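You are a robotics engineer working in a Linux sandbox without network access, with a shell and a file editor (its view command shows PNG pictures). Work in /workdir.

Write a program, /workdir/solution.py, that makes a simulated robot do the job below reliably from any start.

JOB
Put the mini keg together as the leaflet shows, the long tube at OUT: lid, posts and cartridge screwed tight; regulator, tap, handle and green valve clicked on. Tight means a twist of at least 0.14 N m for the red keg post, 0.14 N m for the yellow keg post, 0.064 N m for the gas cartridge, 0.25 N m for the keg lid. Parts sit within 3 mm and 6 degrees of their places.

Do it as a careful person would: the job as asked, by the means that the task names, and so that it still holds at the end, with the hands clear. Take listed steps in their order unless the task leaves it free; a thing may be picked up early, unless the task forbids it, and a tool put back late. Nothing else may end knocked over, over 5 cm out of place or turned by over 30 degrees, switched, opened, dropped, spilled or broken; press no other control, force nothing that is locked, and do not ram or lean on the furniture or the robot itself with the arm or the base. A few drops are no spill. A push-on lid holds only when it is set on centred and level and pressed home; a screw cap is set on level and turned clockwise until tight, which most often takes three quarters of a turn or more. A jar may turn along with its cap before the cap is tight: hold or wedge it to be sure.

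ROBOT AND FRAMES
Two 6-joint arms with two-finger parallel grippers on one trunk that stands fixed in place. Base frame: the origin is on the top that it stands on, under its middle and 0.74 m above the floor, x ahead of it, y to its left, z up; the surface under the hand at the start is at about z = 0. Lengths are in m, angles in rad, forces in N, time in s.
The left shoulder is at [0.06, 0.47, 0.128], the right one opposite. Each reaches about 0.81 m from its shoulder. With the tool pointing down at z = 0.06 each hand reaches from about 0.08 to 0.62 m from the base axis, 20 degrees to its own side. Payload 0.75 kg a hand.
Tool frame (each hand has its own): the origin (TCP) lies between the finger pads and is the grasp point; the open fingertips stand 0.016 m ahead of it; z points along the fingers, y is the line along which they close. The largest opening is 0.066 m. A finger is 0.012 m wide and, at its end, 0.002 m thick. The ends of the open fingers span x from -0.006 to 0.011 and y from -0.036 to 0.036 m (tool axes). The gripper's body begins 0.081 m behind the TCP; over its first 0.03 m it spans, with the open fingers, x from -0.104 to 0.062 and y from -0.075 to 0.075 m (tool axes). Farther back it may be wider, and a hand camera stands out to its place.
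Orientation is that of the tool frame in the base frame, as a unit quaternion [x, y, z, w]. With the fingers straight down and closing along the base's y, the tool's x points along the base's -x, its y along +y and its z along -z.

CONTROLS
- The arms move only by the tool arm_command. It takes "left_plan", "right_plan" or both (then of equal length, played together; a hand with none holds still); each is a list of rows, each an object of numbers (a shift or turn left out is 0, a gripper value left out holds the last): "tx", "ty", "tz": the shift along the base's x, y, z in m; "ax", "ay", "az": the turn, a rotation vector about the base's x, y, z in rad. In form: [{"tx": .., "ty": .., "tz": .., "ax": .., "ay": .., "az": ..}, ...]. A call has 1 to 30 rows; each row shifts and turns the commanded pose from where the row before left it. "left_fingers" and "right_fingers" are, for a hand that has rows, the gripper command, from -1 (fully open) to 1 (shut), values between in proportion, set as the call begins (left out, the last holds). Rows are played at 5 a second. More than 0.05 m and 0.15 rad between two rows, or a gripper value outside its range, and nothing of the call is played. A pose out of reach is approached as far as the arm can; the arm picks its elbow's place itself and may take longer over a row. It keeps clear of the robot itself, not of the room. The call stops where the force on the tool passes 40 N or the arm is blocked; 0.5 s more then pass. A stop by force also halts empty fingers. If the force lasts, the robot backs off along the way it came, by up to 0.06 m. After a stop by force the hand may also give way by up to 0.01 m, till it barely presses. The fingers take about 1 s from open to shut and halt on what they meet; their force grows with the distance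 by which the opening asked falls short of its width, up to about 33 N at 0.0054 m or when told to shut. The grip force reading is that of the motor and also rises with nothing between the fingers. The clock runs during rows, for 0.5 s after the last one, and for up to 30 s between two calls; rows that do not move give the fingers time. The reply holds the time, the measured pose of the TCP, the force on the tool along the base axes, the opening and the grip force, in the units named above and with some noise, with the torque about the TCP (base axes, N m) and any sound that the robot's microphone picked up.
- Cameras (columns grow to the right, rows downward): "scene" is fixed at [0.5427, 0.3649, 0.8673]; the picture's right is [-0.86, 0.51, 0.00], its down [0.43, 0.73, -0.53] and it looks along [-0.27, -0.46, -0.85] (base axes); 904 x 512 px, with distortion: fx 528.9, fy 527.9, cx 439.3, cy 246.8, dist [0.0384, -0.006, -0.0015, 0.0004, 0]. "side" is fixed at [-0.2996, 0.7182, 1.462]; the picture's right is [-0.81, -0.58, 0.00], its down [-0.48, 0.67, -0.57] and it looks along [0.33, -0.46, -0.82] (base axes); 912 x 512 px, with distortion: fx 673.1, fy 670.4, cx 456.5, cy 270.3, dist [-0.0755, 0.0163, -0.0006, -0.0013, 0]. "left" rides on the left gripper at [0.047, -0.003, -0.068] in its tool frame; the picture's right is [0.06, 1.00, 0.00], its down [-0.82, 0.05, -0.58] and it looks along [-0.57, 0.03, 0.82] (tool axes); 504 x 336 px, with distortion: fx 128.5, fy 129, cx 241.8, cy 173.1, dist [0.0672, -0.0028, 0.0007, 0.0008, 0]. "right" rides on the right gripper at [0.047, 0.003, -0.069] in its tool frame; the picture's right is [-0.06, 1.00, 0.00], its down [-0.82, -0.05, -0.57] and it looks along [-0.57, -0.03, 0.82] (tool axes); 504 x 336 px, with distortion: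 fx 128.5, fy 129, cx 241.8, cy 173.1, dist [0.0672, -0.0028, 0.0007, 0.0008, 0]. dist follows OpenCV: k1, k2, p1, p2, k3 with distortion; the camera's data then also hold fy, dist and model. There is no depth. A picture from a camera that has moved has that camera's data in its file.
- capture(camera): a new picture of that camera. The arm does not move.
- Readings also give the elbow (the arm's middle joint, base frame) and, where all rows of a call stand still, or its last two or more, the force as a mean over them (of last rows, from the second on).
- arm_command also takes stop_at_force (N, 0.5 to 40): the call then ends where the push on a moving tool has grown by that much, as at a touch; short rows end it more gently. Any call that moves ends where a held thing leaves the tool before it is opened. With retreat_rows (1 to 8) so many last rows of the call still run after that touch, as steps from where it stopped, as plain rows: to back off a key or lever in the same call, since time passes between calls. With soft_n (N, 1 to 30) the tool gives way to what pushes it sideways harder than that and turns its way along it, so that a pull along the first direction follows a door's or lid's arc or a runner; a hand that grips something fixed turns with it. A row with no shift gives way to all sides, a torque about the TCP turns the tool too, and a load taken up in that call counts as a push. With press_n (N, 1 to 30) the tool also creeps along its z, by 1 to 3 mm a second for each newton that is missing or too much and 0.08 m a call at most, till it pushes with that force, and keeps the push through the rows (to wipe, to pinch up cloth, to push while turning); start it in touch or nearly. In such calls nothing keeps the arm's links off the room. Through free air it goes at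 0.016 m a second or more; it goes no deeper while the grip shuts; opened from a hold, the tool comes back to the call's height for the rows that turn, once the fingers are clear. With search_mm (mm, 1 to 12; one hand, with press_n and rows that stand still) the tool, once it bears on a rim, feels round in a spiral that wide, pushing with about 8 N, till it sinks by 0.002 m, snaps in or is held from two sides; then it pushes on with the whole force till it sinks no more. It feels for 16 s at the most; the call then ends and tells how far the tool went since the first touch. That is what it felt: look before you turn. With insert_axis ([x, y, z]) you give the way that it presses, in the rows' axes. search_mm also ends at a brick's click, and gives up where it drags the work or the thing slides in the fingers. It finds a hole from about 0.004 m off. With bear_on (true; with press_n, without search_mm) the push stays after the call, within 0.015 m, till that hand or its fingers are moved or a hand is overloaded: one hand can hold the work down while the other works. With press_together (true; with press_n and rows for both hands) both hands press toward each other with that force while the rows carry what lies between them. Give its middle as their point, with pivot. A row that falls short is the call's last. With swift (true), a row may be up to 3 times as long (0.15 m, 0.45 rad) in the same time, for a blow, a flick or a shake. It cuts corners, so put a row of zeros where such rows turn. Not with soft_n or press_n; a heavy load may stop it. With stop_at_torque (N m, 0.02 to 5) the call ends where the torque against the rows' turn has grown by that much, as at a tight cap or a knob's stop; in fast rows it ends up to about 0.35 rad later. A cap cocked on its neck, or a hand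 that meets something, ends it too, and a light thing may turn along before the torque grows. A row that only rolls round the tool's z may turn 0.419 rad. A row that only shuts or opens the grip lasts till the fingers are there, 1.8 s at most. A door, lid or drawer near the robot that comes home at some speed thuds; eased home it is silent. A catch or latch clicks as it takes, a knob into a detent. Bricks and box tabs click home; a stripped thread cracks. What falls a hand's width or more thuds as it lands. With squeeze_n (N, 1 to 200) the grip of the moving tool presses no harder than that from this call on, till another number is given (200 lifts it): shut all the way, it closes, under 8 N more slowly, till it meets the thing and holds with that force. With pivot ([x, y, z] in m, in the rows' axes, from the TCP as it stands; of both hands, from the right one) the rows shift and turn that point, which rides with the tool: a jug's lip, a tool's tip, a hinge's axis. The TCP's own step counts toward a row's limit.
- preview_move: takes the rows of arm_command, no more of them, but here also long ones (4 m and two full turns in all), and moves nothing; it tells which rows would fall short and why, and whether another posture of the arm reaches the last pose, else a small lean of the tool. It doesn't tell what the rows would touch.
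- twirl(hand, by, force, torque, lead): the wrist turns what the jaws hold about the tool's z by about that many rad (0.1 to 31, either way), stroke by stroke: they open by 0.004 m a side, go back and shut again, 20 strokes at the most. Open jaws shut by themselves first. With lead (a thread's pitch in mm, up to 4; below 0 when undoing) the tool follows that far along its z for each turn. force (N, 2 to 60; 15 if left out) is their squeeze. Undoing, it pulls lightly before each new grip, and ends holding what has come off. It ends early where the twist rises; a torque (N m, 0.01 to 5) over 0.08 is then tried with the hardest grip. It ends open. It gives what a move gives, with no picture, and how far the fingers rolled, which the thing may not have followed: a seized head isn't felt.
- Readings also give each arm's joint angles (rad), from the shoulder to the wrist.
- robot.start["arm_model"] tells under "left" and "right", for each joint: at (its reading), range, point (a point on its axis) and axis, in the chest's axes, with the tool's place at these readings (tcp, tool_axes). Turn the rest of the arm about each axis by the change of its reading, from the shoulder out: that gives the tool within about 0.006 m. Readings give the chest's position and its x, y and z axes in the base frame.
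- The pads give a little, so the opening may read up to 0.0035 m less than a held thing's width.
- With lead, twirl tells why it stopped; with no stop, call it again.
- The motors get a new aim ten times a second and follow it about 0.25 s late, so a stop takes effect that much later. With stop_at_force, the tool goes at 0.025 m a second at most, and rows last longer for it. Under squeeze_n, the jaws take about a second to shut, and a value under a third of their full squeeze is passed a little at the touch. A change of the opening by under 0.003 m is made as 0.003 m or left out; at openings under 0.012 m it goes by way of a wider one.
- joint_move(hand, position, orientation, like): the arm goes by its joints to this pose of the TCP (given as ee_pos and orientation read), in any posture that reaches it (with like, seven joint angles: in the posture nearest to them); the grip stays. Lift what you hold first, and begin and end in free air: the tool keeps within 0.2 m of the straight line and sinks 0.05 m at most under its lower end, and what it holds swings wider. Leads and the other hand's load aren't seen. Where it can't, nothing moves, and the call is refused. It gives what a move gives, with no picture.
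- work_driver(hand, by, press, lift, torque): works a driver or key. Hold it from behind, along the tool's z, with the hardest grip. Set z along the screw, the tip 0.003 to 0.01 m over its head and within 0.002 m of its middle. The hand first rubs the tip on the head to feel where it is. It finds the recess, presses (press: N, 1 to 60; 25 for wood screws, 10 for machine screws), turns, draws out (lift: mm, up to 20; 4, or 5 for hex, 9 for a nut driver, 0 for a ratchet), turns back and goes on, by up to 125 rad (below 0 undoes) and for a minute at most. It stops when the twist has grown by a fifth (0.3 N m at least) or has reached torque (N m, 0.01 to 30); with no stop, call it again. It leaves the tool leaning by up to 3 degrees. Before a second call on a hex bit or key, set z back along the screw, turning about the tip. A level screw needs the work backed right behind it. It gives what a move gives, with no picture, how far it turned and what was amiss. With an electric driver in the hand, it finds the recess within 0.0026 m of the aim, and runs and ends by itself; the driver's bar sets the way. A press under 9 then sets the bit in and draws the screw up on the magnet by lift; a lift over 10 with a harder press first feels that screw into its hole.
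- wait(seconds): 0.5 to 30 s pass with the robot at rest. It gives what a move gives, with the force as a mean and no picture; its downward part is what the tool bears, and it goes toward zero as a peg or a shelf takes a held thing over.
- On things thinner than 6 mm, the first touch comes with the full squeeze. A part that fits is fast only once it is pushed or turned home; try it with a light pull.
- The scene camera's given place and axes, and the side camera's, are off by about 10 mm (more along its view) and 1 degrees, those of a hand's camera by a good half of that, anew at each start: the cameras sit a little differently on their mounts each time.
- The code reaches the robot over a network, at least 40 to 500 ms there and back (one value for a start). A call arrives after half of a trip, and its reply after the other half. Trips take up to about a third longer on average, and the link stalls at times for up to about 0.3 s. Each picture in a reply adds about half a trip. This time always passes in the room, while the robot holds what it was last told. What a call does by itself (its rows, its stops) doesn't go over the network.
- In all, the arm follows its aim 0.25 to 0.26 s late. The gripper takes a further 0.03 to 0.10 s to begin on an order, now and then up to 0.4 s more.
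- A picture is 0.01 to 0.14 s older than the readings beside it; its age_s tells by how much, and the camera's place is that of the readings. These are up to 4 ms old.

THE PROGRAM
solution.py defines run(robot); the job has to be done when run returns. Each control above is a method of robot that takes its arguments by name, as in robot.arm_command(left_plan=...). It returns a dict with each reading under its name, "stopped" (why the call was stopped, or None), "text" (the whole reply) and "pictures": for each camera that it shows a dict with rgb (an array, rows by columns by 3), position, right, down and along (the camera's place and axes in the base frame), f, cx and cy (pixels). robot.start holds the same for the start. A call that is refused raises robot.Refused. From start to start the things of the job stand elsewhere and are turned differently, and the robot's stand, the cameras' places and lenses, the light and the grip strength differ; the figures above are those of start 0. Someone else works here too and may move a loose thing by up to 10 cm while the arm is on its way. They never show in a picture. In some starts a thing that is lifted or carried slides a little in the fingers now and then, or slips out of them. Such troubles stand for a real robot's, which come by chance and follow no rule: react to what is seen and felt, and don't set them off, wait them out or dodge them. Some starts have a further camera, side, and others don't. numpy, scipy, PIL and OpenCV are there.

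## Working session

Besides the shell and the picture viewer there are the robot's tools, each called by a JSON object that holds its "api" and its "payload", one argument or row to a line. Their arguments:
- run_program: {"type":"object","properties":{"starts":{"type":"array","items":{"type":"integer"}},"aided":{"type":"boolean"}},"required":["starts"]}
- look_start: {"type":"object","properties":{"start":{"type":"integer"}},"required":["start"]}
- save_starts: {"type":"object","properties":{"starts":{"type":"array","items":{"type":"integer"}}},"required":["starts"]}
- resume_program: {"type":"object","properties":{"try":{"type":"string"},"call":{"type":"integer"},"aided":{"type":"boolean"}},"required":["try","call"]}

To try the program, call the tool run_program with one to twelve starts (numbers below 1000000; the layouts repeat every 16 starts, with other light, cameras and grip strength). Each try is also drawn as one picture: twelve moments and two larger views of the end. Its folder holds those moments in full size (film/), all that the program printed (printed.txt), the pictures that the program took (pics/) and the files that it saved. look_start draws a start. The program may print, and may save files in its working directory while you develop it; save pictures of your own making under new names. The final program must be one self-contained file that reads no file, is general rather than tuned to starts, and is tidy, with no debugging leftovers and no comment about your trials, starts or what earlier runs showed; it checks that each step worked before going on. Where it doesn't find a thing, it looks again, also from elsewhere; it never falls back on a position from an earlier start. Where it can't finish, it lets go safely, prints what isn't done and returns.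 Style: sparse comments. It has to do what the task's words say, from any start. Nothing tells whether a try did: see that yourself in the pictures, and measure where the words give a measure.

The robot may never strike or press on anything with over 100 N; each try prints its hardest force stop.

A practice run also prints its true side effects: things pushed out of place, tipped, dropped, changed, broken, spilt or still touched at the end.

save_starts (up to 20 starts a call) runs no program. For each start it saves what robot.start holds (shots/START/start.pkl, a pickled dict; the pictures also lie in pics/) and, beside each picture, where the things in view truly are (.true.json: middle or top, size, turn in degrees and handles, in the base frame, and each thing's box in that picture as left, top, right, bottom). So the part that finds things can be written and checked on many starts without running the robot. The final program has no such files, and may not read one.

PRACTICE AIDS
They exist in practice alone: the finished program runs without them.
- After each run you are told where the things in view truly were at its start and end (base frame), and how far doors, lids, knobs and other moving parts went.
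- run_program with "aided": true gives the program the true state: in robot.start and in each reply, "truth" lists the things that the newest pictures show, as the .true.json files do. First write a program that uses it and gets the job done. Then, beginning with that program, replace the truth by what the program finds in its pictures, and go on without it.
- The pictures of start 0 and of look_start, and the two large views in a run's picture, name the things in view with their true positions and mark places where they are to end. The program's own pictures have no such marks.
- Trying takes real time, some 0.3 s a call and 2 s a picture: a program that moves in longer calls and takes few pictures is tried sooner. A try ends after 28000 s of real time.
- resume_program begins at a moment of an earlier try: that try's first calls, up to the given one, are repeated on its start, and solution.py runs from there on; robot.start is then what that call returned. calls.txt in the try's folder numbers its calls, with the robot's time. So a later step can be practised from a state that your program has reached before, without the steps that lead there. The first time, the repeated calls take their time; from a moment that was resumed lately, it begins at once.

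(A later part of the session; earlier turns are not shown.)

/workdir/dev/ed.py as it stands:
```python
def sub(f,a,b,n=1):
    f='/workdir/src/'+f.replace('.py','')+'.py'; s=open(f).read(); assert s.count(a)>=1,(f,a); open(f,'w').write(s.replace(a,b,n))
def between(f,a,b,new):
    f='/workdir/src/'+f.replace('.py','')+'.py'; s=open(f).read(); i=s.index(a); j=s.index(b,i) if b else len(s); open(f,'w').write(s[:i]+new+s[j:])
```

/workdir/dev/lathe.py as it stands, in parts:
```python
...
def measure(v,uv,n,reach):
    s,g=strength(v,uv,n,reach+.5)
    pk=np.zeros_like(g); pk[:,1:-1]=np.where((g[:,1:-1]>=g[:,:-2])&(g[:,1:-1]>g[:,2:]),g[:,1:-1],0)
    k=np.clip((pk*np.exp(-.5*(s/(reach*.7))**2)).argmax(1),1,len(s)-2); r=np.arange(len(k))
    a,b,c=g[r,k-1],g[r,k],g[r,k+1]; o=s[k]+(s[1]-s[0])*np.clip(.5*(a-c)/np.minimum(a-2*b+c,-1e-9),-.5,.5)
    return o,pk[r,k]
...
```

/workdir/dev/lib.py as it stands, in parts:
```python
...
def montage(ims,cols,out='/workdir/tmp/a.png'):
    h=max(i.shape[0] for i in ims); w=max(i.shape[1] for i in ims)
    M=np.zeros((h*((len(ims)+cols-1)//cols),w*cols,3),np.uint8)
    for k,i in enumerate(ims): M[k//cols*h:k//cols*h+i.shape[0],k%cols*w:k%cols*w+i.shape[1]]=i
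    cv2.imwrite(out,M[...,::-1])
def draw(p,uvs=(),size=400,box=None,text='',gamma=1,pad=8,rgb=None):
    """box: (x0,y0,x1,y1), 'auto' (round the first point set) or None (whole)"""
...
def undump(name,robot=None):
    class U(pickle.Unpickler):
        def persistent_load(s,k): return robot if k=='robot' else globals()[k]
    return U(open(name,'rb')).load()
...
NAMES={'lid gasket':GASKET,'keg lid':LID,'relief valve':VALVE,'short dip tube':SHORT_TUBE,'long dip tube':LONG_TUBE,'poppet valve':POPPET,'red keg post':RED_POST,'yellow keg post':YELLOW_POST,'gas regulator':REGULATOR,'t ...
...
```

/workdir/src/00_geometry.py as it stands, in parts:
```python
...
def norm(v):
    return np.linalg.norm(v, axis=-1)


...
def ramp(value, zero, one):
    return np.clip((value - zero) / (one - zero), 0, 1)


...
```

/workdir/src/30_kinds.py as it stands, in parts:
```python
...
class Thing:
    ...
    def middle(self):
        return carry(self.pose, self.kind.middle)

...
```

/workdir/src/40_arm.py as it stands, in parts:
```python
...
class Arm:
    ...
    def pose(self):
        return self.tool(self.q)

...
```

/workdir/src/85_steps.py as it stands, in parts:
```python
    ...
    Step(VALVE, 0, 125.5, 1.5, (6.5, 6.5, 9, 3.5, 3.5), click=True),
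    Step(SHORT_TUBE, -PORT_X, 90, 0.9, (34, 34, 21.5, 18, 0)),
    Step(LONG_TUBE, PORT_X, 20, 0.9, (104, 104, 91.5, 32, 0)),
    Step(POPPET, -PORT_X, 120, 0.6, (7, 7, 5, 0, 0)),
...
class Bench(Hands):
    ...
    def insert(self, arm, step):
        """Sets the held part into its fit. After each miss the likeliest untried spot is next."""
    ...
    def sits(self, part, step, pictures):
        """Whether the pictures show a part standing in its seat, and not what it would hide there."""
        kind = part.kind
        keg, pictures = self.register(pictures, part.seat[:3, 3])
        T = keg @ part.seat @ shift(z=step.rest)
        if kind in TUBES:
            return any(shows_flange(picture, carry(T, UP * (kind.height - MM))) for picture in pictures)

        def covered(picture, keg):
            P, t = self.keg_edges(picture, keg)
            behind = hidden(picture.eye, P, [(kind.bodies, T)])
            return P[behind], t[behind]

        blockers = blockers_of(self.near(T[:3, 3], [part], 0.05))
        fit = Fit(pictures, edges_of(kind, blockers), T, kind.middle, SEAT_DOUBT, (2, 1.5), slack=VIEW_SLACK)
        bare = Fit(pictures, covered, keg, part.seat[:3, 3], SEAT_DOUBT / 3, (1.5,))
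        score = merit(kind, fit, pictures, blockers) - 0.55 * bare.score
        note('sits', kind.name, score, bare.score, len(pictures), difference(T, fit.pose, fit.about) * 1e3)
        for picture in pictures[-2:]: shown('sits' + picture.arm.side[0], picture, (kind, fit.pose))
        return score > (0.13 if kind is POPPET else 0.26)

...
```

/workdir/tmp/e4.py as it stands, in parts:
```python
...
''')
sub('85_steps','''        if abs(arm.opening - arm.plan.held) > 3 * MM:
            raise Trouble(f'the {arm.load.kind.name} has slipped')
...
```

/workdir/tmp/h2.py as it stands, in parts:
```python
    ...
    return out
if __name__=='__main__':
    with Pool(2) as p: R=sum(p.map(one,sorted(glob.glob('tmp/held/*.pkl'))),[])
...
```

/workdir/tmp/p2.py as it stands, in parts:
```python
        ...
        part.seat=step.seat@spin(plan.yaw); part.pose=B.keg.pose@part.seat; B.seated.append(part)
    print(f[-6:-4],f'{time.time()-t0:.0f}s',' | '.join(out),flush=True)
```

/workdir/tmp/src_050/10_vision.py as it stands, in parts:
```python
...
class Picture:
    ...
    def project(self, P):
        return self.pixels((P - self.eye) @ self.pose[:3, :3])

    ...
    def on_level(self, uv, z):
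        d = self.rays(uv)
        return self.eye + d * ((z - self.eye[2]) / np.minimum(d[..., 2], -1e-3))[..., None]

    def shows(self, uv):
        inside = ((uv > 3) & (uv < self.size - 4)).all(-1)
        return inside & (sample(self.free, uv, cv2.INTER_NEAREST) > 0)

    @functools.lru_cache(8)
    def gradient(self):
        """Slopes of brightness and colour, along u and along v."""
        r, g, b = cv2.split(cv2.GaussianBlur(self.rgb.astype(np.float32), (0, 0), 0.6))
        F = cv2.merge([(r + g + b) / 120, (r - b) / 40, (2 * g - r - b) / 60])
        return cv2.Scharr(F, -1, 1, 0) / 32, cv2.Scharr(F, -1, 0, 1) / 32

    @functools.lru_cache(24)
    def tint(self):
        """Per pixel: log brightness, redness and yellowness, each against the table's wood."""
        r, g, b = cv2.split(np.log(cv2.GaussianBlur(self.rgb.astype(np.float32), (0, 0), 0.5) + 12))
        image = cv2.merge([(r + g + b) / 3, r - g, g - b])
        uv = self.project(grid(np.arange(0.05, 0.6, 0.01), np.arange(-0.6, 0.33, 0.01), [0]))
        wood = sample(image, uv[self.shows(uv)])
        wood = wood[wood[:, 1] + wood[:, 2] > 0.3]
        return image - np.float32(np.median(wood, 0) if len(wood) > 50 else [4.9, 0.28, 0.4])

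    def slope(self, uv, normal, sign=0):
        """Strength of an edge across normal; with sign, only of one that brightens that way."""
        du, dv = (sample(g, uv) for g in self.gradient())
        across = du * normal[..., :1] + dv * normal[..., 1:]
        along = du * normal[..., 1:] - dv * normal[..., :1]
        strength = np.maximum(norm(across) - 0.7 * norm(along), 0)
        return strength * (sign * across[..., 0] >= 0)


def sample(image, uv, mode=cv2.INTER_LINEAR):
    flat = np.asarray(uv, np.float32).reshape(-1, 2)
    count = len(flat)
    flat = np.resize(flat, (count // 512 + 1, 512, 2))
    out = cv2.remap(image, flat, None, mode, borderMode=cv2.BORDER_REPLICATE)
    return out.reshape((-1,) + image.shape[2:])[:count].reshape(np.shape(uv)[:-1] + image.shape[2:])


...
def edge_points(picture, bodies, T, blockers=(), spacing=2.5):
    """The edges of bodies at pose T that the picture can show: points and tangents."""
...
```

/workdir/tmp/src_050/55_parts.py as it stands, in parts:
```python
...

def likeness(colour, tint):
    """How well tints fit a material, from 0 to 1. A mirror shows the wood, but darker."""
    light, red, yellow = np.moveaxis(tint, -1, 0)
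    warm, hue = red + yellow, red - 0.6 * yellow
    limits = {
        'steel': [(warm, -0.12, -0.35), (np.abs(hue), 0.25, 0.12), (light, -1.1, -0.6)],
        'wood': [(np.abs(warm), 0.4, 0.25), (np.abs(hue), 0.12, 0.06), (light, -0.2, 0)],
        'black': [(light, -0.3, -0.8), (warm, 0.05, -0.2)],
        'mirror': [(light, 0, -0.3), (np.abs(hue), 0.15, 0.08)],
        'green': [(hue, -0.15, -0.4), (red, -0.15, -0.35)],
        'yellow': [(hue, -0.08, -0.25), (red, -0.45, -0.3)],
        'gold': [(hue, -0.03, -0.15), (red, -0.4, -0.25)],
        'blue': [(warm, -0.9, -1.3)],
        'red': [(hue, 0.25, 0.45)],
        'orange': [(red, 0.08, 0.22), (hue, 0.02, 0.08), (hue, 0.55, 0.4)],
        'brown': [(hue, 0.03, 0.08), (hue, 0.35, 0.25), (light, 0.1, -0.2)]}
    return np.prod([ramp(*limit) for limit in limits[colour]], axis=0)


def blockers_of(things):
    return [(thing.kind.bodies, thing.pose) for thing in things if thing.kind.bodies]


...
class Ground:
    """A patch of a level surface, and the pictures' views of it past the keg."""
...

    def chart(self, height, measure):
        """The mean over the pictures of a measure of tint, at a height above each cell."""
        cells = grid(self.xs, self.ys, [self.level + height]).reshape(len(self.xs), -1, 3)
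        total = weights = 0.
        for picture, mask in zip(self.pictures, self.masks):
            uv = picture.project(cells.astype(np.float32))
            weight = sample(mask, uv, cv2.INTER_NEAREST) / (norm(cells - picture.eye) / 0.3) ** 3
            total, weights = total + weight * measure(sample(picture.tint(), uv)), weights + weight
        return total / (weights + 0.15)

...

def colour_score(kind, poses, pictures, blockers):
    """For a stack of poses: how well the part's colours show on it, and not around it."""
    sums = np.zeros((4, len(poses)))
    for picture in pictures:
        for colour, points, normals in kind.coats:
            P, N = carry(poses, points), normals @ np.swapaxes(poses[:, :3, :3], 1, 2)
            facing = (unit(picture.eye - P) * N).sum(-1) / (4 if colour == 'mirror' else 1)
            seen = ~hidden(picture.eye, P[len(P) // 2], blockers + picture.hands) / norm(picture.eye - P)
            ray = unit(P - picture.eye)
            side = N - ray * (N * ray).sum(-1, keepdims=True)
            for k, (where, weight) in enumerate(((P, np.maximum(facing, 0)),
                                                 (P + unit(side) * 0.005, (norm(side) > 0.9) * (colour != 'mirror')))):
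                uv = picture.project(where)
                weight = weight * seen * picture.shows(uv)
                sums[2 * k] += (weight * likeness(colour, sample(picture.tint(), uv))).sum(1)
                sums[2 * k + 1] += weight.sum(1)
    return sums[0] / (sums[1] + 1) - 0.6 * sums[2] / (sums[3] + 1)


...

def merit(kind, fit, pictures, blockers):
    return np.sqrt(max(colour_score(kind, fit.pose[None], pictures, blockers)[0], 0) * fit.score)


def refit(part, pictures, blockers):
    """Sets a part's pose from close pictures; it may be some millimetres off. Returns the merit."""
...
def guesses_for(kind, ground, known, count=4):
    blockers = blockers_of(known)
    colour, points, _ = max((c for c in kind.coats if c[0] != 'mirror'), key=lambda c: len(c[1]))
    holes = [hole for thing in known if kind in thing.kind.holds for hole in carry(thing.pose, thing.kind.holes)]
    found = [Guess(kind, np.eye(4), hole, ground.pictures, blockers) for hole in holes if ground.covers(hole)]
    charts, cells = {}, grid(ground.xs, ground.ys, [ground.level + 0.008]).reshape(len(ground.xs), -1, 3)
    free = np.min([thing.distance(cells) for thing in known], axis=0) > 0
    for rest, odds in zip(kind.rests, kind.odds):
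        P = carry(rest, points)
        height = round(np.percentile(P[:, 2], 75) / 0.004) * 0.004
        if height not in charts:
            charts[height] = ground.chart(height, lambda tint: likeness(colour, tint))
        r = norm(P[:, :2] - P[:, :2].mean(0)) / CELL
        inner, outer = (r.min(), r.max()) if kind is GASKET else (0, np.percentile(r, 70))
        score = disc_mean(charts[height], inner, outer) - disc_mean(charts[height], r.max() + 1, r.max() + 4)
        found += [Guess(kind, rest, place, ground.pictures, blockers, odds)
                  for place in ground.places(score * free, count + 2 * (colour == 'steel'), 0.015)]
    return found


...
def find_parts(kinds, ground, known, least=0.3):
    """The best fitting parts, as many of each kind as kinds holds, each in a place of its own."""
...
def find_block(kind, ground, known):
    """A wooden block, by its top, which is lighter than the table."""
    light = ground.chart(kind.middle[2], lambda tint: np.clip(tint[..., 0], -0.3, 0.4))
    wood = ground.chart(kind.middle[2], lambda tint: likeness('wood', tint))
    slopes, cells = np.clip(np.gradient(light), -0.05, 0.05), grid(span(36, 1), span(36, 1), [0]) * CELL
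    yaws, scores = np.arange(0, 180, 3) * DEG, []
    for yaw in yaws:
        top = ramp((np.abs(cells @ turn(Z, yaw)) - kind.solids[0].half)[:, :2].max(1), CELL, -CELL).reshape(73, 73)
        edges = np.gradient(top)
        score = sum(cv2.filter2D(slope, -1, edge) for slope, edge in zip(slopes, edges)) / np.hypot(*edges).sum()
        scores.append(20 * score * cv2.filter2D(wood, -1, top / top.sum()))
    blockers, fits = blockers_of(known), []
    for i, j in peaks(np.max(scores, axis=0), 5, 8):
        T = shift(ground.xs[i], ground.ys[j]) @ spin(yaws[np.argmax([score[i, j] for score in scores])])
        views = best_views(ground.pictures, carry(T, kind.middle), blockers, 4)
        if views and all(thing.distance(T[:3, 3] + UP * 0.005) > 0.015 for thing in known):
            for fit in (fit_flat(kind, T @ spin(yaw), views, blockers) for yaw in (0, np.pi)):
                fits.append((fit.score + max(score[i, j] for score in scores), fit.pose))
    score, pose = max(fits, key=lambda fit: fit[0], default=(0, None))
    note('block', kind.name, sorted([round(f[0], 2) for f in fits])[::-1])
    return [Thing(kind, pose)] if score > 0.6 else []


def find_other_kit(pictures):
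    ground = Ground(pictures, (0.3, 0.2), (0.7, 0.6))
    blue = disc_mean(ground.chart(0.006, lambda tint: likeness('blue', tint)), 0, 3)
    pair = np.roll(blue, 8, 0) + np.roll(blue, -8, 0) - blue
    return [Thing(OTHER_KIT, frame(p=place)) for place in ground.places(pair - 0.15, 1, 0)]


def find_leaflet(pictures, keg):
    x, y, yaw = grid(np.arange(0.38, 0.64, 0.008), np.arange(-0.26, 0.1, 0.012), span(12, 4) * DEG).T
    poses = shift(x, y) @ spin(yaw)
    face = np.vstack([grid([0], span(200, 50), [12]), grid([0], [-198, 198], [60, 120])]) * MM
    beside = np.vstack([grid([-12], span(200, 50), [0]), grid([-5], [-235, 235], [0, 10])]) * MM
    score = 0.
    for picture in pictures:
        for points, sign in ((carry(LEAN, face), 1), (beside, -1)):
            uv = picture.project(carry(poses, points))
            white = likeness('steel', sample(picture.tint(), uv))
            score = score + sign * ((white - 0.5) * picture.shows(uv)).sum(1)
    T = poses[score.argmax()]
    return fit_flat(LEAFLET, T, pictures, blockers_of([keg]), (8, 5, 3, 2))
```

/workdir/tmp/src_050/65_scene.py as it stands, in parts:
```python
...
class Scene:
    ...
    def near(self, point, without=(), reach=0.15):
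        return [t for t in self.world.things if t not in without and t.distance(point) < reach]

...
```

{"api": "run_program", "payload": {
  "starts": [76,77,78,79],
  "aided": true
}}

```text
start 76: the program ran to its end; ended at 1002 s after 456 calls; force stops 0; side effects: none; picture: runs/052_start76/film.png
truly, at the start (base frame, m): mini keg middle [0.298, -0.081, 0.063], turned -86.0 degrees; short dip tube middle [0.458, 0.22, 0.018], turned 59.0 degrees; long dip tube middle [0.398, 0.204, 0.057], turned -90.0 degrees; poppet valve middle [0.218, 0.08, 0.013], turned -25.0 degrees; poppet valve middle [0.451, -0.035, 0.013], turned 174.0 degrees; lid gasket middle [0.096, -0.011, 0.003], turned -47.0 degrees; keg lid middle [0.258, -0.364, 0.007], turned 163.0 degrees; relief valve middle [0.439, -0.096, 0.009], turned -148.0 degrees; red keg post middle [0.334, 0.071, 0.013], turned 52.0 degrees; yellow keg post middle [0.302, -0.293, 0.013], turned -144.0 degrees; gas regulator middle [0.295, 0.208, 0.014], turned 91.0 degrees; tap coupler middle [0.363, -0.314, 0.01], turned -120.0 degrees; tap handle middle [0.116, -0.318, 0.011], turned -93.0 degrees; gas cartridge middle [0.288, 0.132, 0.009], turned 22.0 degrees; pear brew jar middle [0.432, 0.582, 0.061], turned -90.0 degrees; white plug middle [0.309, 0.481, 0.006], turned -180.0 degrees
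truly, at the end (base frame, m): mini keg middle [0.297, -0.081, 0.063], turned -86.0 degrees; short dip tube middle [0.244, -0.063, 0.117], turned -154.0 degrees; long dip tube middle [0.398, 0.204, 0.057], turned -90.0 degrees; poppet valve middle [0.321, -0.127, 0.117], turned -42.0 degrees; poppet valve middle [0.451, -0.035, 0.013], turned 174.0 degrees; lid gasket middle [0.298, -0.081, 0.115], turned 47.0 degrees; keg lid middle [0.297, -0.081, 0.125], turned 64.0 degrees; relief valve middle [0.297, -0.082, 0.136], turned -24.0 degrees; red keg post middle [0.334, 0.071, 0.013], turned 52.0 degrees; yellow keg post middle [0.248, -0.286, 0.011], turned 141.0 degrees; gas regulator middle [0.295, 0.208, 0.014], turned 91.0 degrees; tap coupler middle [0.363, -0.314, 0.01], turned -120.0 degrees; tap handle middle [0.116, -0.318, 0.011], turned -93.0 degrees; gas cartridge middle [0.288, 0.132, 0.009], turned 22.0 degrees; white lead middle [0.329, 0.384, 0.003]; red plug middle [0.381, 0.481, 0.007], turned -180.0 degrees
  [stop] 322 arm_command stopped in row 5 (right hand): the torque grew by the amount asked; the commanded pose is now the measured one
  [stop] 378 arm_command stopped in row 3 (right hand): it sank and bears again, or is held from two sides; the commanded pose is now the measured one

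start 77: the program ran to its end; ended at 980 s after 480 calls; force stops 0; side effects: none; picture: runs/052_start77/film.png
truly, at the start (base frame, m): mini keg middle [0.318, -0.063, 0.063], turned -95.0 degrees; short dip tube middle [0.283, 0.162, 0.018], turned 46.0 degrees; long dip tube middle [0.401, 0.218, 0.057], turned -76.0 degrees; poppet valve middle [0.233, 0.094, 0.013], turned -20.0 degrees; poppet valve middle [0.446, -0.078, 0.013], turned -179.0 degrees; lid gasket middle [0.248, -0.366, 0.003], turned 140.0 degrees; keg lid middle [0.249, -0.274, 0.007], turned -65.0 degrees; relief valve middle [0.242, -0.377, 0.01], turned 9.0 degrees; red keg post middle [0.303, 0.072, 0.013], turned 150.0 degrees; yellow keg post middle [0.115, -0.102, 0.013], turned 20.0 degrees; gas regulator middle [0.161, 0.046, 0.014], turned 111.0 degrees; tap coupler middle [0.527, -0.349, 0.01], turned -15.0 degrees; tap handle middle [0.131, -0.243, 0.011], turned 114.0 degrees; gas cartridge middle [0.212, 0.235, 0.009], turned -64.0 degrees; pear brew jar middle [0.432, 0.582, 0.061], turned -90.0 degrees; white plug middle [0.309, 0.481, 0.006], turned -180.0 degrees
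truly, at the end (base frame, m): mini keg middle [0.318, -0.063, 0.063], turned -95.0 degrees; short dip tube middle [0.267, -0.037, 0.117], turned 177.0 degrees; long dip tube middle [0.402, 0.218, 0.057], turned -75.0 degrees; poppet valve middle [0.355, -0.023, 0.125], turned 7.0 degrees; poppet valve middle [0.446, -0.078, 0.013], turned -179.0 degrees; lid gasket middle [0.318, -0.062, 0.115], turned -31.0 degrees; keg lid middle [0.318, -0.063, 0.125], turned 90.0 degrees; relief valve middle [0.317, -0.062, 0.137], turned -153.0 degrees; red keg post middle [0.303, 0.072, 0.013], turned 150.0 degrees; yellow keg post middle [0.115, -0.102, 0.013], turned 20.0 degrees; gas regulator middle [0.361, 0.06, 0.014], turned 65.0 degrees; tap coupler middle [0.527, -0.349, 0.01], turned -15.0 degrees; tap handle middle [0.131, -0.243, 0.011], turned 114.0 degrees; gas cartridge middle [0.212, 0.235, 0.009], turned -64.0 degrees; white lead middle [0.329, 0.384, 0.003]; white plug middle [0.309, 0.481, 0.006], turned -180.0 degrees
  [stop] 221 arm_command stopped in row 10 (right hand): the held thing left the tool; the commanded pose is now the measured one
  [stop] 368 arm_command stopped in row 3 (right hand): it sank and bears again, or is held from two sides; the commanded pose is now the measured one
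  [stop] 474 arm_command stopped in row 6 (left hand): the held thing left the tool; the commanded pose is now the measured one

start 78: the program ran to its end; ended at 875 s after 449 calls; force stops 0; side effects: none; picture: runs/052_start78/film.png
truly, at the start (base frame, m): mini keg middle [0.359, -0.065, 0.063], turned -94.0 degrees; short dip tube middle [0.385, 0.188, 0.018], turned 47.0 degrees; long dip tube middle [0.418, 0.199, 0.057], turned -82.0 degrees; poppet valve middle [0.301, 0.254, 0.013], turned -11.0 degrees; poppet valve middle [0.482, -0.076, 0.013], turned -92.0 degrees; lid gasket middle [0.387, -0.244, 0.003], turned 150.0 degrees; keg lid middle [0.417, -0.41, 0.007], turned -178.0 degrees; relief valve middle [0.221, -0.036, 0.009], turned 94.0 degrees; red keg post middle [0.297, 0.07, 0.013], turned 15.0 degrees; yellow keg post middle [0.197, -0.254, 0.013], turned -88.0 degrees; gas regulator middle [0.166, -0.016, 0.014], turned -99.0 degrees; tap coupler middle [0.227, -0.395, 0.01], turned 11.0 degrees; tap handle middle [0.225, -0.163, 0.011], turned 84.0 degrees; gas cartridge middle [0.308, 0.135, 0.009], turned -114.0 degrees; pear brew jar middle [0.482, 0.582, 0.061], turned -90.0 degrees; white plug middle [0.399, 0.481, 0.006], turned -180.0 degrees
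truly, at the end (base frame, m): mini keg middle [0.359, -0.065, 0.063], turned -95.0 degrees; short dip tube middle [0.412, -0.071, 0.13], turned 126.0 degrees; long dip tube middle [0.415, 0.194, 0.057], turned -86.0 degrees; poppet valve middle [0.313, 0.0, 0.117], turned 155.0 degrees; poppet valve middle [0.482, -0.076, 0.013], turned -92.0 degrees; lid gasket middle [0.358, -0.066, 0.115], turned -42.0 degrees; keg lid middle [0.359, -0.065, 0.125], turned -142.0 degrees; relief valve middle [0.359, -0.065, 0.137], turned 114.0 degrees; red keg post middle [0.297, 0.07, 0.013], turned 15.0 degrees; yellow keg post middle [0.197, -0.254, 0.013], turned -88.0 degrees; gas regulator middle [0.166, -0.016, 0.014], turned -99.0 degrees; tap coupler middle [0.227, -0.395, 0.01], turned 11.0 degrees; tap handle middle [0.225, -0.163, 0.011], turned 84.0 degrees; gas cartridge middle [0.308, 0.135, 0.009], turned -114.0 degrees; white plug middle [0.359, 0.481, 0.006], turned -180.0 degrees; white lead middle [0.379, 0.384, 0.003]
  [stop] 313 arm_command stopped in row 6 (right hand): the torque grew by the amount asked; the commanded pose is now the measured one
  [stop] 373 arm_command stopped in row 3 (left hand): it sank and bears again, or is held from two sides; the commanded pose is now the measured one

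start 79: the program ran to its end; ended at 954 s after 465 calls; force stops 0; side effects: none; picture: runs/052_start79/film.png
truly, at the start (base frame, m): mini keg middle [0.248, -0.072, 0.063], turned -92.0 degrees; short dip tube middle [0.46, 0.155, 0.018], turned -142.0 degrees; long dip tube middle [0.398, 0.204, 0.057], turned -90.0 degrees; poppet valve middle [0.18, 0.23, 0.013], turned -83.0 degrees; poppet valve middle [0.308, 0.172, 0.013], turned 102.0 degrees; lid gasket middle [0.353, -0.227, 0.003], turned 103.0 degrees; keg lid middle [0.164, -0.278, 0.007], turned -158.0 degrees; relief valve middle [0.454, -0.123, 0.009], turned 18.0 degrees; red keg post middle [0.183, 0.049, 0.013], turned 3.0 degrees; yellow keg post middle [0.27, -0.271, 0.013], turned 22.0 degrees; gas regulator middle [0.304, 0.116, 0.014], turned 133.0 degrees; tap coupler middle [0.387, -0.317, 0.01], turned -138.0 degrees; tap handle middle [0.393, -0.037, 0.011], turned -9.0 degrees; gas cartridge middle [0.142, 0.104, 0.009], turned -169.0 degrees; pear brew jar middle [0.432, 0.582, 0.061], turned -90.0 degrees; red plug middle [0.381, 0.481, 0.007], turned -180.0 degrees
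truly, at the end (base frame, m): mini keg middle [0.249, -0.074, 0.063], turned -93.0 degrees; short dip tube middle [0.286, -0.049, 0.117], turned 28.0 degrees; long dip tube middle [0.398, 0.204, 0.057], turned -90.0 degrees; poppet valve middle [0.205, -0.106, 0.117], turned 49.0 degrees; poppet valve middle [0.308, 0.172, 0.013], turned 102.0 degrees; lid gasket middle [0.249, -0.075, 0.115], turned -138.0 degrees; keg lid middle [0.249, -0.074, 0.125], turned 76.0 degrees; relief valve middle [0.249, -0.074, 0.136], turned -49.0 degrees; red keg post middle [0.183, 0.049, 0.013], turned 3.0 degrees; yellow keg post middle [0.27, -0.271, 0.013], turned 22.0 degrees; gas regulator middle [0.194, -0.08, 0.136], turned -94.0 degrees; tap coupler middle [0.387, -0.317, 0.01], turned -138.0 degrees; tap handle middle [0.393, -0.037, 0.011], turned -9.0 degrees; gas cartridge middle [0.142, 0.104, 0.009], turned -169.0 degrees; white plug middle [0.309, 0.481, 0.006], turned 180.0 degrees; white lead middle [0.329, 0.384, 0.003]
  [stop] 304 arm_command stopped in row 6 (right hand): the torque grew by the amount asked; the commanded pose is now the measured one
  [stop] 341 arm_command stopped in row 3 (right hand): it sank and bears again, or is held from two sides; the commanded pose is now the measured one
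```

```bash
cd /workdir && grep -E 'TRUTH|TROUBLE|FAILED|touch|flange' runs/052*/log.txt | cut -c10-170; ls runs/052*/cases/*deck*; cat > tmp/d0.py <<'EOF'
import sys; sys.path.insert(0,'/workdir/dev')
from lib import *
ims=[]
for f in sorted(glob.glob('runs/052*/cases/*_deck.pkl')):
    S=undump(f); t=min([t for t in S['truth'] if NAMES.get(t['name']) is S['kind']],key=lambda t:norm(S['place']-t['centre']))
    c=np.array(t['centre'])
    for p in S['pictures'][:2]:
        u=p.project(c); r=32; ims.append(draw(p,(),165,np.r_[u-r,u+r],f[14:16]+S['kind'].name[:5]))
montage(ims,8)
EOF
python tmp/d0.py
```

```text
start76/log.txt: 223 TRUTH gasket [0.9 -1.1 115.0] yaw 47.00 tilt 0 keg [298.0 -81.0 63.0] -86.00 0 
start76/log.txt: 265 TRUTH lid [0.0 0.0 129.0] yaw 62.00 tilt 0 keg [297.0 -81.0 63.0] -86.00 0 
start76/log.txt: 330 TRUTH lid [0.0 0.0 125.0] yaw 64.00 tilt 0 keg [297.0 -81.0 63.0] -86.00 0 
start76/log.txt: 415 TRUTH poppet [47.6 20.7 117.0] yaw -42.00 tilt 90 keg [297.0 -81.0 63.0] -86.00 0 
start76/log.txt: 447 TRUTH short tube [-21.7 -51.6 117.0] yaw -154.00 tilt 86 keg [297.0 -81.0 63.0] -86.00 0 
start77/log.txt: 209 TRUTH gasket [0.0 0.0 115.0] yaw -31.00 tilt 0 keg [318.0 -62.0 63.0] -95.00 0 
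start77/log.txt: 221 TROUBLE stopped in row 10 (right hand): the held thing left the tool; the commanded pose is now the measured one
start77/log.txt: 274 TRUTH lid [0.0 0.0 129.0] yaw 88.00 tilt 0 keg [318.0 -62.0 63.0] -95.00 0 
start77/log.txt: 335 TRUTH lid [0.0 0.0 125.0] yaw 90.00 tilt 0 keg [318.0 -63.0 63.0] -95.00 0 
start77/log.txt: 404 TRUTH poppet [-43.1 33.4 125.0] yaw 7.00 tilt 0 keg [318.0 -63.0 63.0] -95.00 0 
start77/log.txt: 432 TRUTH short tube [-21.5 -53.1 117.0] yaw 177.00 tilt 86 keg [318.0 -63.0 63.0] -95.00 0 
start77/log.txt: 474 FAILED Trouble('stopped in row 6 (left hand): the held thing left the tool; the commanded pose is now the measured one')
start78/log.txt: 218 TRUTH gasket [-0.9 -1.1 115.0] yaw -20.00 tilt 0 keg [359.0 -65.0 63.0] -94.00 0 
start78/log.txt: 253 TRUTH lid [0.0 0.0 129.0] yaw -137.00 tilt 0 keg [359.0 -65.0 63.0] -94.00 0 
start78/log.txt: 320 TRUTH lid [0.0 0.0 125.0] yaw -142.00 tilt 0 keg [359.0 -66.0 63.0] -95.00 0 
start78/log.txt: 409 TRUTH poppet [-60.7 -51.5 117.0] yaw 155.00 tilt 91 keg [359.0 -65.0 63.0] -95.00 0 
start78/log.txt: 440 TRUTH short tube [1.4 53.3 130.0] yaw 126.00 tilt 0 keg [359.0 -65.0 63.0] -95.00 0 
start79/log.txt: 208 TRUTH gasket [1.0 0.0 115.0] yaw -137.00 tilt 0 keg [248.0 -72.0 63.0] -92.00 0 
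start79/log.txt: 248 TRUTH lid [0.0 0.0 129.0] yaw 81.00 tilt 0 keg [248.0 -73.0 63.0] -92.00 0 
start79/log.txt: 312 TRUTH lid [0.0 0.0 125.0] yaw 76.00 tilt 0 keg [249.0 -74.0 63.0] -93.00 0 
start79/log.txt: 373 TRUTH poppet [26.3 -42.7 117.0] yaw 45.00 tilt 90 keg [249.0 -74.0 63.0] -93.00 0 
start79/log.txt: 404 TRUTH short tube [-26.9 35.6 117.0] yaw 28.00 tilt 86 keg [249.0 -74.0 63.0] -93.00 0 
start79/log.txt: 456 TRUTH regulator [8.9 -54.6 136.0] yaw -94.00 tilt 0 keg [249.0 -74.0 63.0] -93.00 0 
runs/052_start76/cases/0415_deck.pkl
runs/052_start76/cases/0421_deck.pkl
runs/052_start76/cases/0447_deck.pkl
runs/052_start76/cases/0453_deck.pkl
runs/052_start77/cases/0404_deck.pkl
runs/052_start77/cases/0410_deck.pkl
runs/052_start77/cases/0432_deck.pkl
runs/052_start77/cases/0438_deck.pkl
runs/052_start78/cases/0409_deck.pkl
runs/052_start78/cases/0415_deck.pkl
runs/052_start78/cases/0440_deck.pkl
runs/052_start78/cases/0446_deck.pkl
runs/052_start79/cases/0373_deck.pkl
runs/052_start79/cases/0379_deck.pkl
runs/052_start79/cases/0404_deck.pkl
runs/052_start79/cases/0410_deck.pkl
runs/052_start79/cases/0456_deck.pkl
runs/052_start79/cases/0462_deck.pkl
```

View /workdir/tmp/a.png

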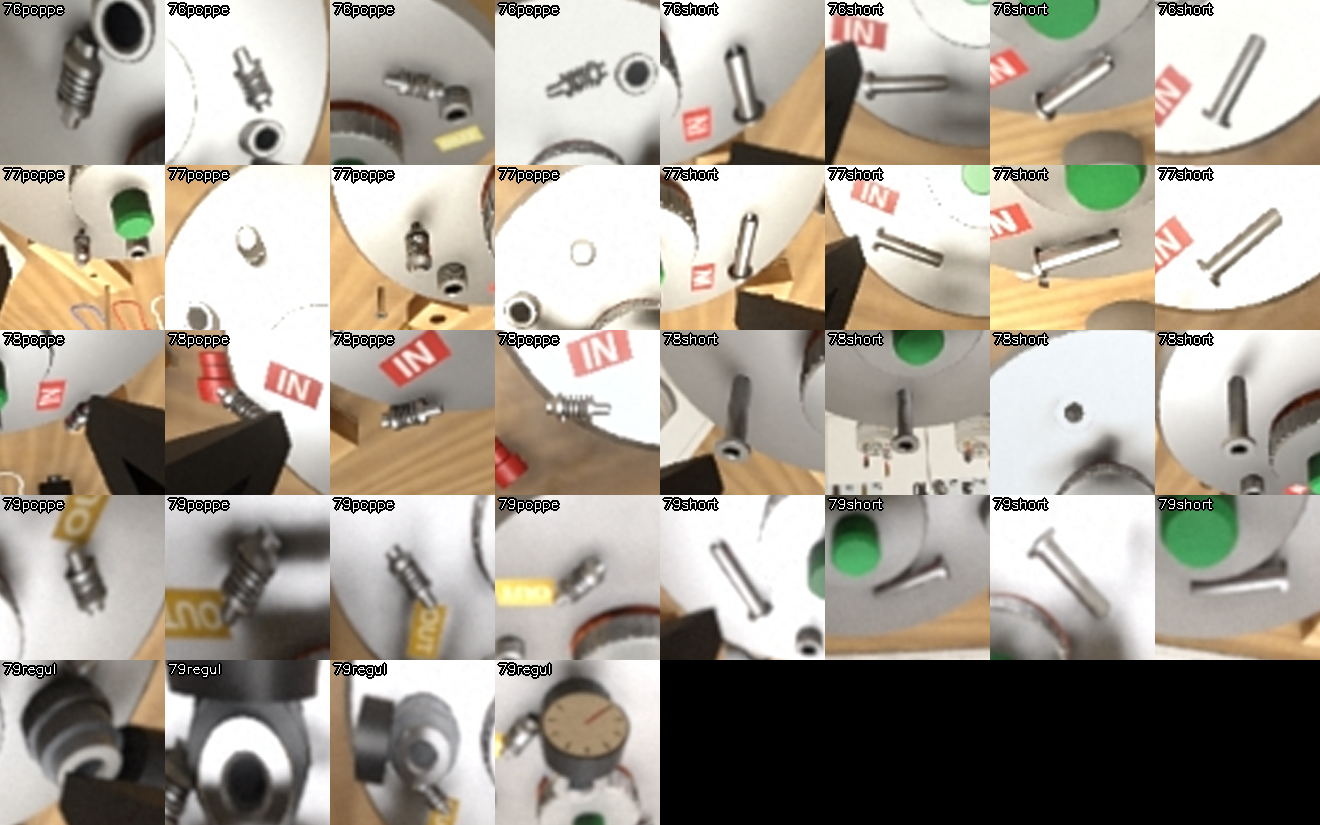

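```bash
cd /workdir && cat > tmp/e5.py <<'EOF'
import sys; sys.path.insert(0,'/workdir/dev')
from ed import *
sub('85_steps','(34, 34, 21.5, 18, 0)','(34, 34, 20, 17, 0)')
sub('85_steps','(104, 104, 91.5, 32, 0)','(104, 104, 90, 32, 0)')
sub('10_vision','''    def slope(self''','''    @functools.lru_cache(8)
    def roughness(self):
        """Per pixel, from 0 to 1: how much fine grey pattern lies about it."""
        light, red, yellow = cv2.split(self.tint())
        detail = cv2.GaussianBlur(np.abs(light - cv2.GaussianBlur(light, (0, 0), 1.5)), (0, 0), 1.2)
        return np.float32(ramp(detail, 0.012, 0.05) * ramp(red + yellow, 0.2, -0.1))

    def slope(self''')
sub('55_parts','''def likeness(colour, tint):
    """How well tints fit a material, from 0 to 1. A mirror shows the wood, but darker."""
    light, red, yellow = np.moveaxis(tint, -1, 0)
''','''def likeness(colour, picture, uv):
    """How well pixels fit a material, from 0 to 1. A mirror shows the wood, but darker."""
    if colour == 'rough':
        return sample(picture.roughness(), uv)
    light, red, yellow = np.moveaxis(sample(picture.tint(), uv), -1, 0)
''')
sub('55_parts',"""        'black': [(light""","""        'light': [(light, -0.3, 0.4)],
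        'black': [(light""")
sub('55_parts','''def blockers_of(''','''def colour_at(colour, height):
    """Up on the keg, steel parts only stand out by their pattern."""
    return 'rough' if colour in ('steel', 'mirror') and height > 0.1 else colour


def blockers_of(''')
sub('55_parts','''    def chart(self, height, measure):
        """The mean over the pictures of a measure of tint, at a height above each cell."""''','''    def chart(self, height, colour):
        """The mean over the pictures of the likeness to a colour, at a height above each cell."""''')
sub('55_parts','weight * measure(sample(picture.tint(), uv))','weight * likeness(colour, picture, uv)')
sub('55_parts','''        for colour, points, normals in kind.coats:
''','''        for colour, points, normals in kind.coats:
            colour = colour if seated else colour_at(colour, poses[0, 2, 3])
''')
sub('55_parts','def colour_score(kind, poses, pictures, blockers):','def colour_score(kind, poses, pictures, blockers, seated=False):')
sub('55_parts','likeness(colour, sample(picture.tint(), uv))','likeness(colour, picture, uv)')
sub('55_parts','''def merit(kind, fit, pictures, blockers):
    return np.sqrt(max(colour_score(kind, fit.pose[None], pictures, blockers)[0], 0) * fit.score)''','''def merit(kind, fit, pictures, blockers, seated=False):
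    return np.sqrt(max(colour_score(kind, fit.pose[None], pictures, blockers, seated)[0], 0) * fit.score)''')
sub('85_steps','merit(kind, fit, pictures, blockers) - 0.55','merit(kind, fit, pictures, blockers, seated=True) - 0.55')
sub('55_parts','ground.chart(height, lambda tint: likeness(colour, tint))','ground.chart(height, colour_at(colour, ground.level))')
sub('55_parts',"ground.chart(kind.middle[2], lambda tint: np.clip(tint[..., 0], -0.3, 0.4))","0.7 * ground.chart(kind.middle[2], 'light')")
sub('55_parts',"lambda tint: likeness('wood', tint)","'wood'")
sub('55_parts',"lambda tint: likeness('blue', tint)","'blue'")
sub('55_parts',"likeness('steel', sample(picture.tint(), uv))","likeness('steel', picture, uv)")
EOF
python tmp/e5.py; cat > tmp/d1.py <<'EOF'
import sys; sys.path.insert(0,'/workdir/dev')
from lib import *
import lib; lib.note=lambda *a:None
from multiprocessing import Pool
def one(f):
    S=undump(f); B=S['B']; kind=S['kind']; P=S['pictures']; t=min([t for t in S['truth'] if NAMES.get(t['name']) is kind],key=lambda t:norm(S['place']-t['centre']))
    c=np.array(t['centre']); m=B.keg.middle[:2]; t0=time.time()
    G=[]
    for level,reach in((DECK*MM,.085),(LID_TOP*MM,.03)): G+=find_parts([kind]*3,Ground(P,m-reach,m+reach,level),B.world.things,0.1)
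    G.sort(key=lambda g:-g.score); out=f'{f[14:16]}:{f[-13:-9]} {kind.name[:6]} t{t["tilt"]} y{t["yaw"]:.0f} '
    for g in G[:3]:
        e=(g.middle-c)*1e3; a=g.pose[:3,2]
        out+=f'| {"OK " if norm(e)<5 else "-- "}{g.score:.2f} '+(f'{e.round().astype(int).tolist()} t{np.arccos(a[2])/DEG:.0f} y{np.arctan2(a[1],a[0])/DEG:.0f} refit {refit(g,P,blockers_of(B.near(g.middle))):.2f}' if norm(e)<12 else '')
    ims=[]
    if G:
        g=G[0]
        for p in P[:3]: ims.append(draw(p,[p.project(edge_points(p,kind.bodies,g.pose,spacing=4)[0])],140,'auto',f[14:16]+':'+f[-12:-9]))
    return out+f' {time.time()-t0:.0f}s',ims
if __name__=='__main__':
    with Pool(2) as p: R=p.map(one,sorted(glob.glob('runs/052*/cases/*_deck.pkl')))
    for r,_ in R: print(r)
    montage(sum([(i+i*3)[:3] for _,i in R],[]),9)
EOF
python tmp/d1.py
```

```text
76:0415 poppet t90 y-42 | OK 0.53 [1, -1, 1] t90 y49 refit 0.68| -- 0.30 | -- 0.29  3s
76:0421 poppet t90 y-42 | OK 0.49 [1, 0, 1] t90 y48 refit 0.62| -- 0.33 | -- 0.25  3s
76:0447 short  t86 y-154 | -- 0.30 | -- 0.29 | -- 0.25  3s
76:0453 short  t86 y-154 | -- 0.29 | -- 0.28 | -- 0.24  2s
77:0404 poppet t0 y7 | OK 0.64 [-1, -3, 3] t0 y-131 refit 0.66| -- 0.40 | -- 0.38  4s
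77:0410 poppet t0 y7 | OK 0.70 [-1, -2, 3] t0 y-135 refit 0.73| -- 0.33 | -- 0.31  3s
77:0432 short  t86 y177 | -- 0.38 | -- 0.32 | -- 0.29  3s
77:0438 short  t86 y177 | -- 0.33 | -- 0.27 | -- 0.26  2s
78:0409 poppet t91 y155 | -- 0.34 | -- 0.31 | -- 0.28  3s
78:0415 poppet t91 y155 | -- 0.38 | -- 0.36 | -- 0.27  2s
78:0440 short  t0 y126 | -- 0.35 | -- 0.31 | -- 0.29  3s
78:0446 short  t0 y126 | OK 0.61 [1, -1, 2] t0 y107 refit 0.63| -- 0.28 | -- 0.28  2s
79:0373 poppet t90 y45 | OK 0.39 [-2, 2, -1] t90 y-46 refit 0.57| -- 0.31 | -- 0.29  3s
79:0379 poppet t90 y45 | -- 0.34 [-4, 4, 2] t90 y-38 refit 0.59| -- 0.34 | -- 0.33  3s
79:0404 short  t86 y28 | -- 0.29 | -- 0.28 [-3, 6, 2] t85 y-61 refit 0.52| -- 0.24  3s
79:0410 short  t86 y28 | -- 0.29 [-5, 8, 1] t85 y130 refit 0.53| -- 0.27 | -- 0.25  2s
79:0456 regula t0 y-94 | OK 0.28 [4, -1, 1] t1 y-58 refit 0.41| -- 0.23 | -- 0.22  11s
79:0462 regula t0 y-94 | -- 0.26 [1, 8, -8] t98 y93 refit 0.25| -- 0.25 | -- 0.22  9s
```

```bash
cd /workdir && cat > tmp/d2.py <<'EOF'
import sys; sys.path.insert(0,'/workdir/dev')
from lib import *
ims=[]
for f in ['76/cases/0447','77/cases/0438','78/cases/0415','79/cases/0410']:
    S=undump('runs/052_start'+f+'_deck.pkl'); B=S['B']; P=S['pictures']; m=B.keg.middle
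    for p in P[:2]:
        u=p.project(m); r=95; box=np.r_[u-r,u+r]
        ims+=[draw(p,(),250,box),draw(p,(),250,box,rgb=np.repeat((p.roughness()*255).astype(np.uint8)[...,None],3,2))]
    c=Ground(P,m[:2]-.085,m[:2]+.085,DECK*MM).chart(.006,'rough')
    ims.append(cv2.resize(np.repeat((c*255).astype(np.uint8)[...,None],3,2),(250,250),interpolation=0))
montage(ims,5)
EOF
python tmp/d2.py
```

```text
(no output)
```

View /workdir/tmp/a.png

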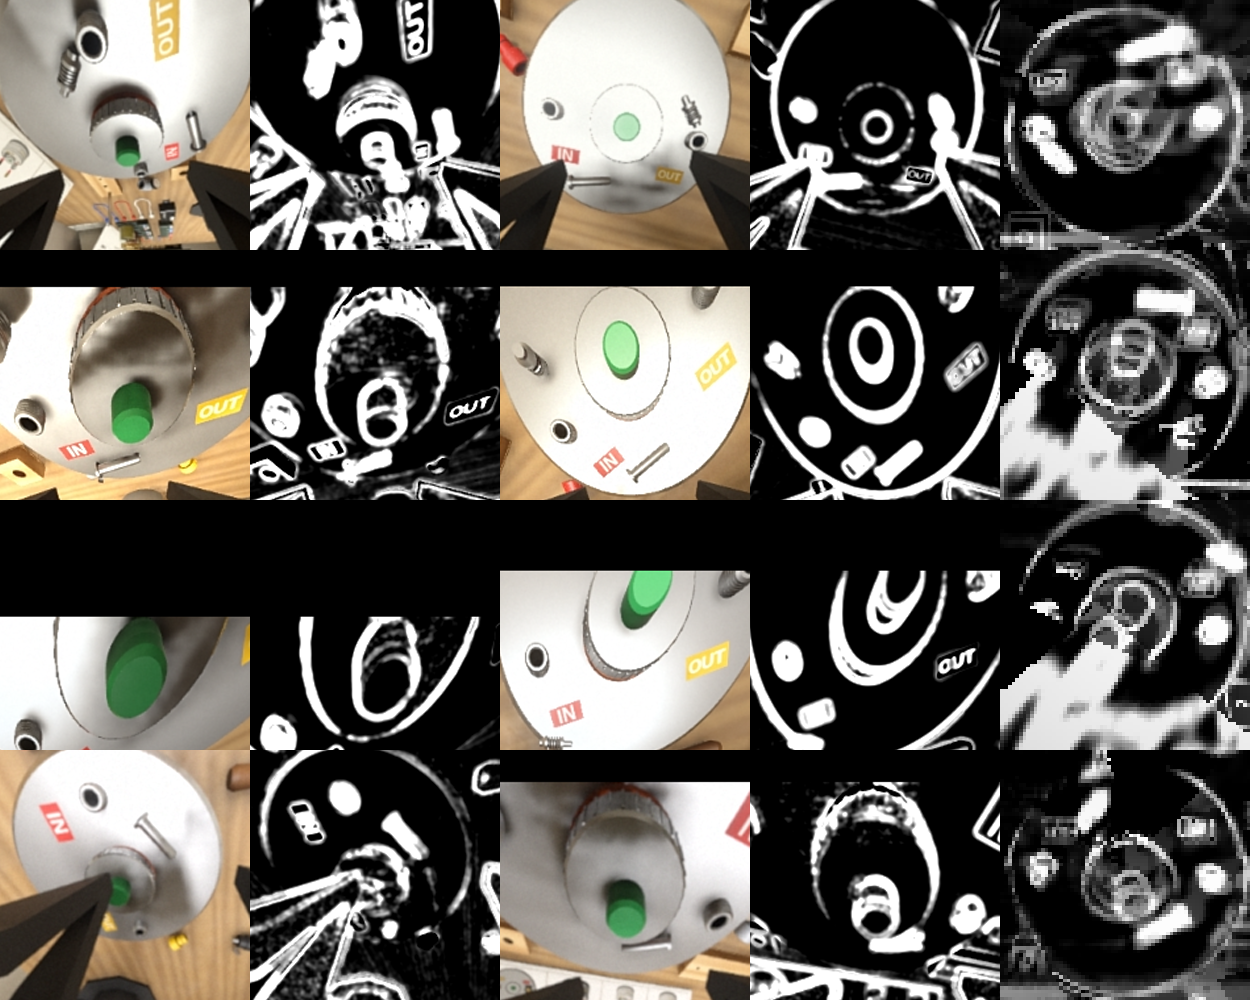

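```bash
cd /workdir && cat > tmp/d3.py <<'EOF'
import sys; sys.path.insert(0,'/workdir/dev')
from lib import *
ims=[]
for f in ['77/cases/0438','78/cases/0415']:
    S=undump('runs/052_start'+f+'_deck.pkl'); B=S['B']; P=S['pictures']; m=B.keg.middle
    for p in P:
        print(p.eye-m)
        c=Ground([p],m[:2]-.085,m[:2]+.085,DECK*MM).chart(.006,'rough')
        ims+=[draw(p,(),300),cv2.resize(np.repeat((c*255).astype(np.uint8)[...,None],3,2),(200,200),interpolation=0)]
montage(ims,4)
EOF
python tmp/d3.py
```

```text
[ 0.0493 -0.0123  0.1016]
[-0.0454  0.0214  0.1439]
[-0.1386  0.0557  0.1021]
[ 0.0351 -0.0039  0.104 ]
[-0.0426  0.0624  0.1453]
[-0.1359  0.0953  0.1042]
```

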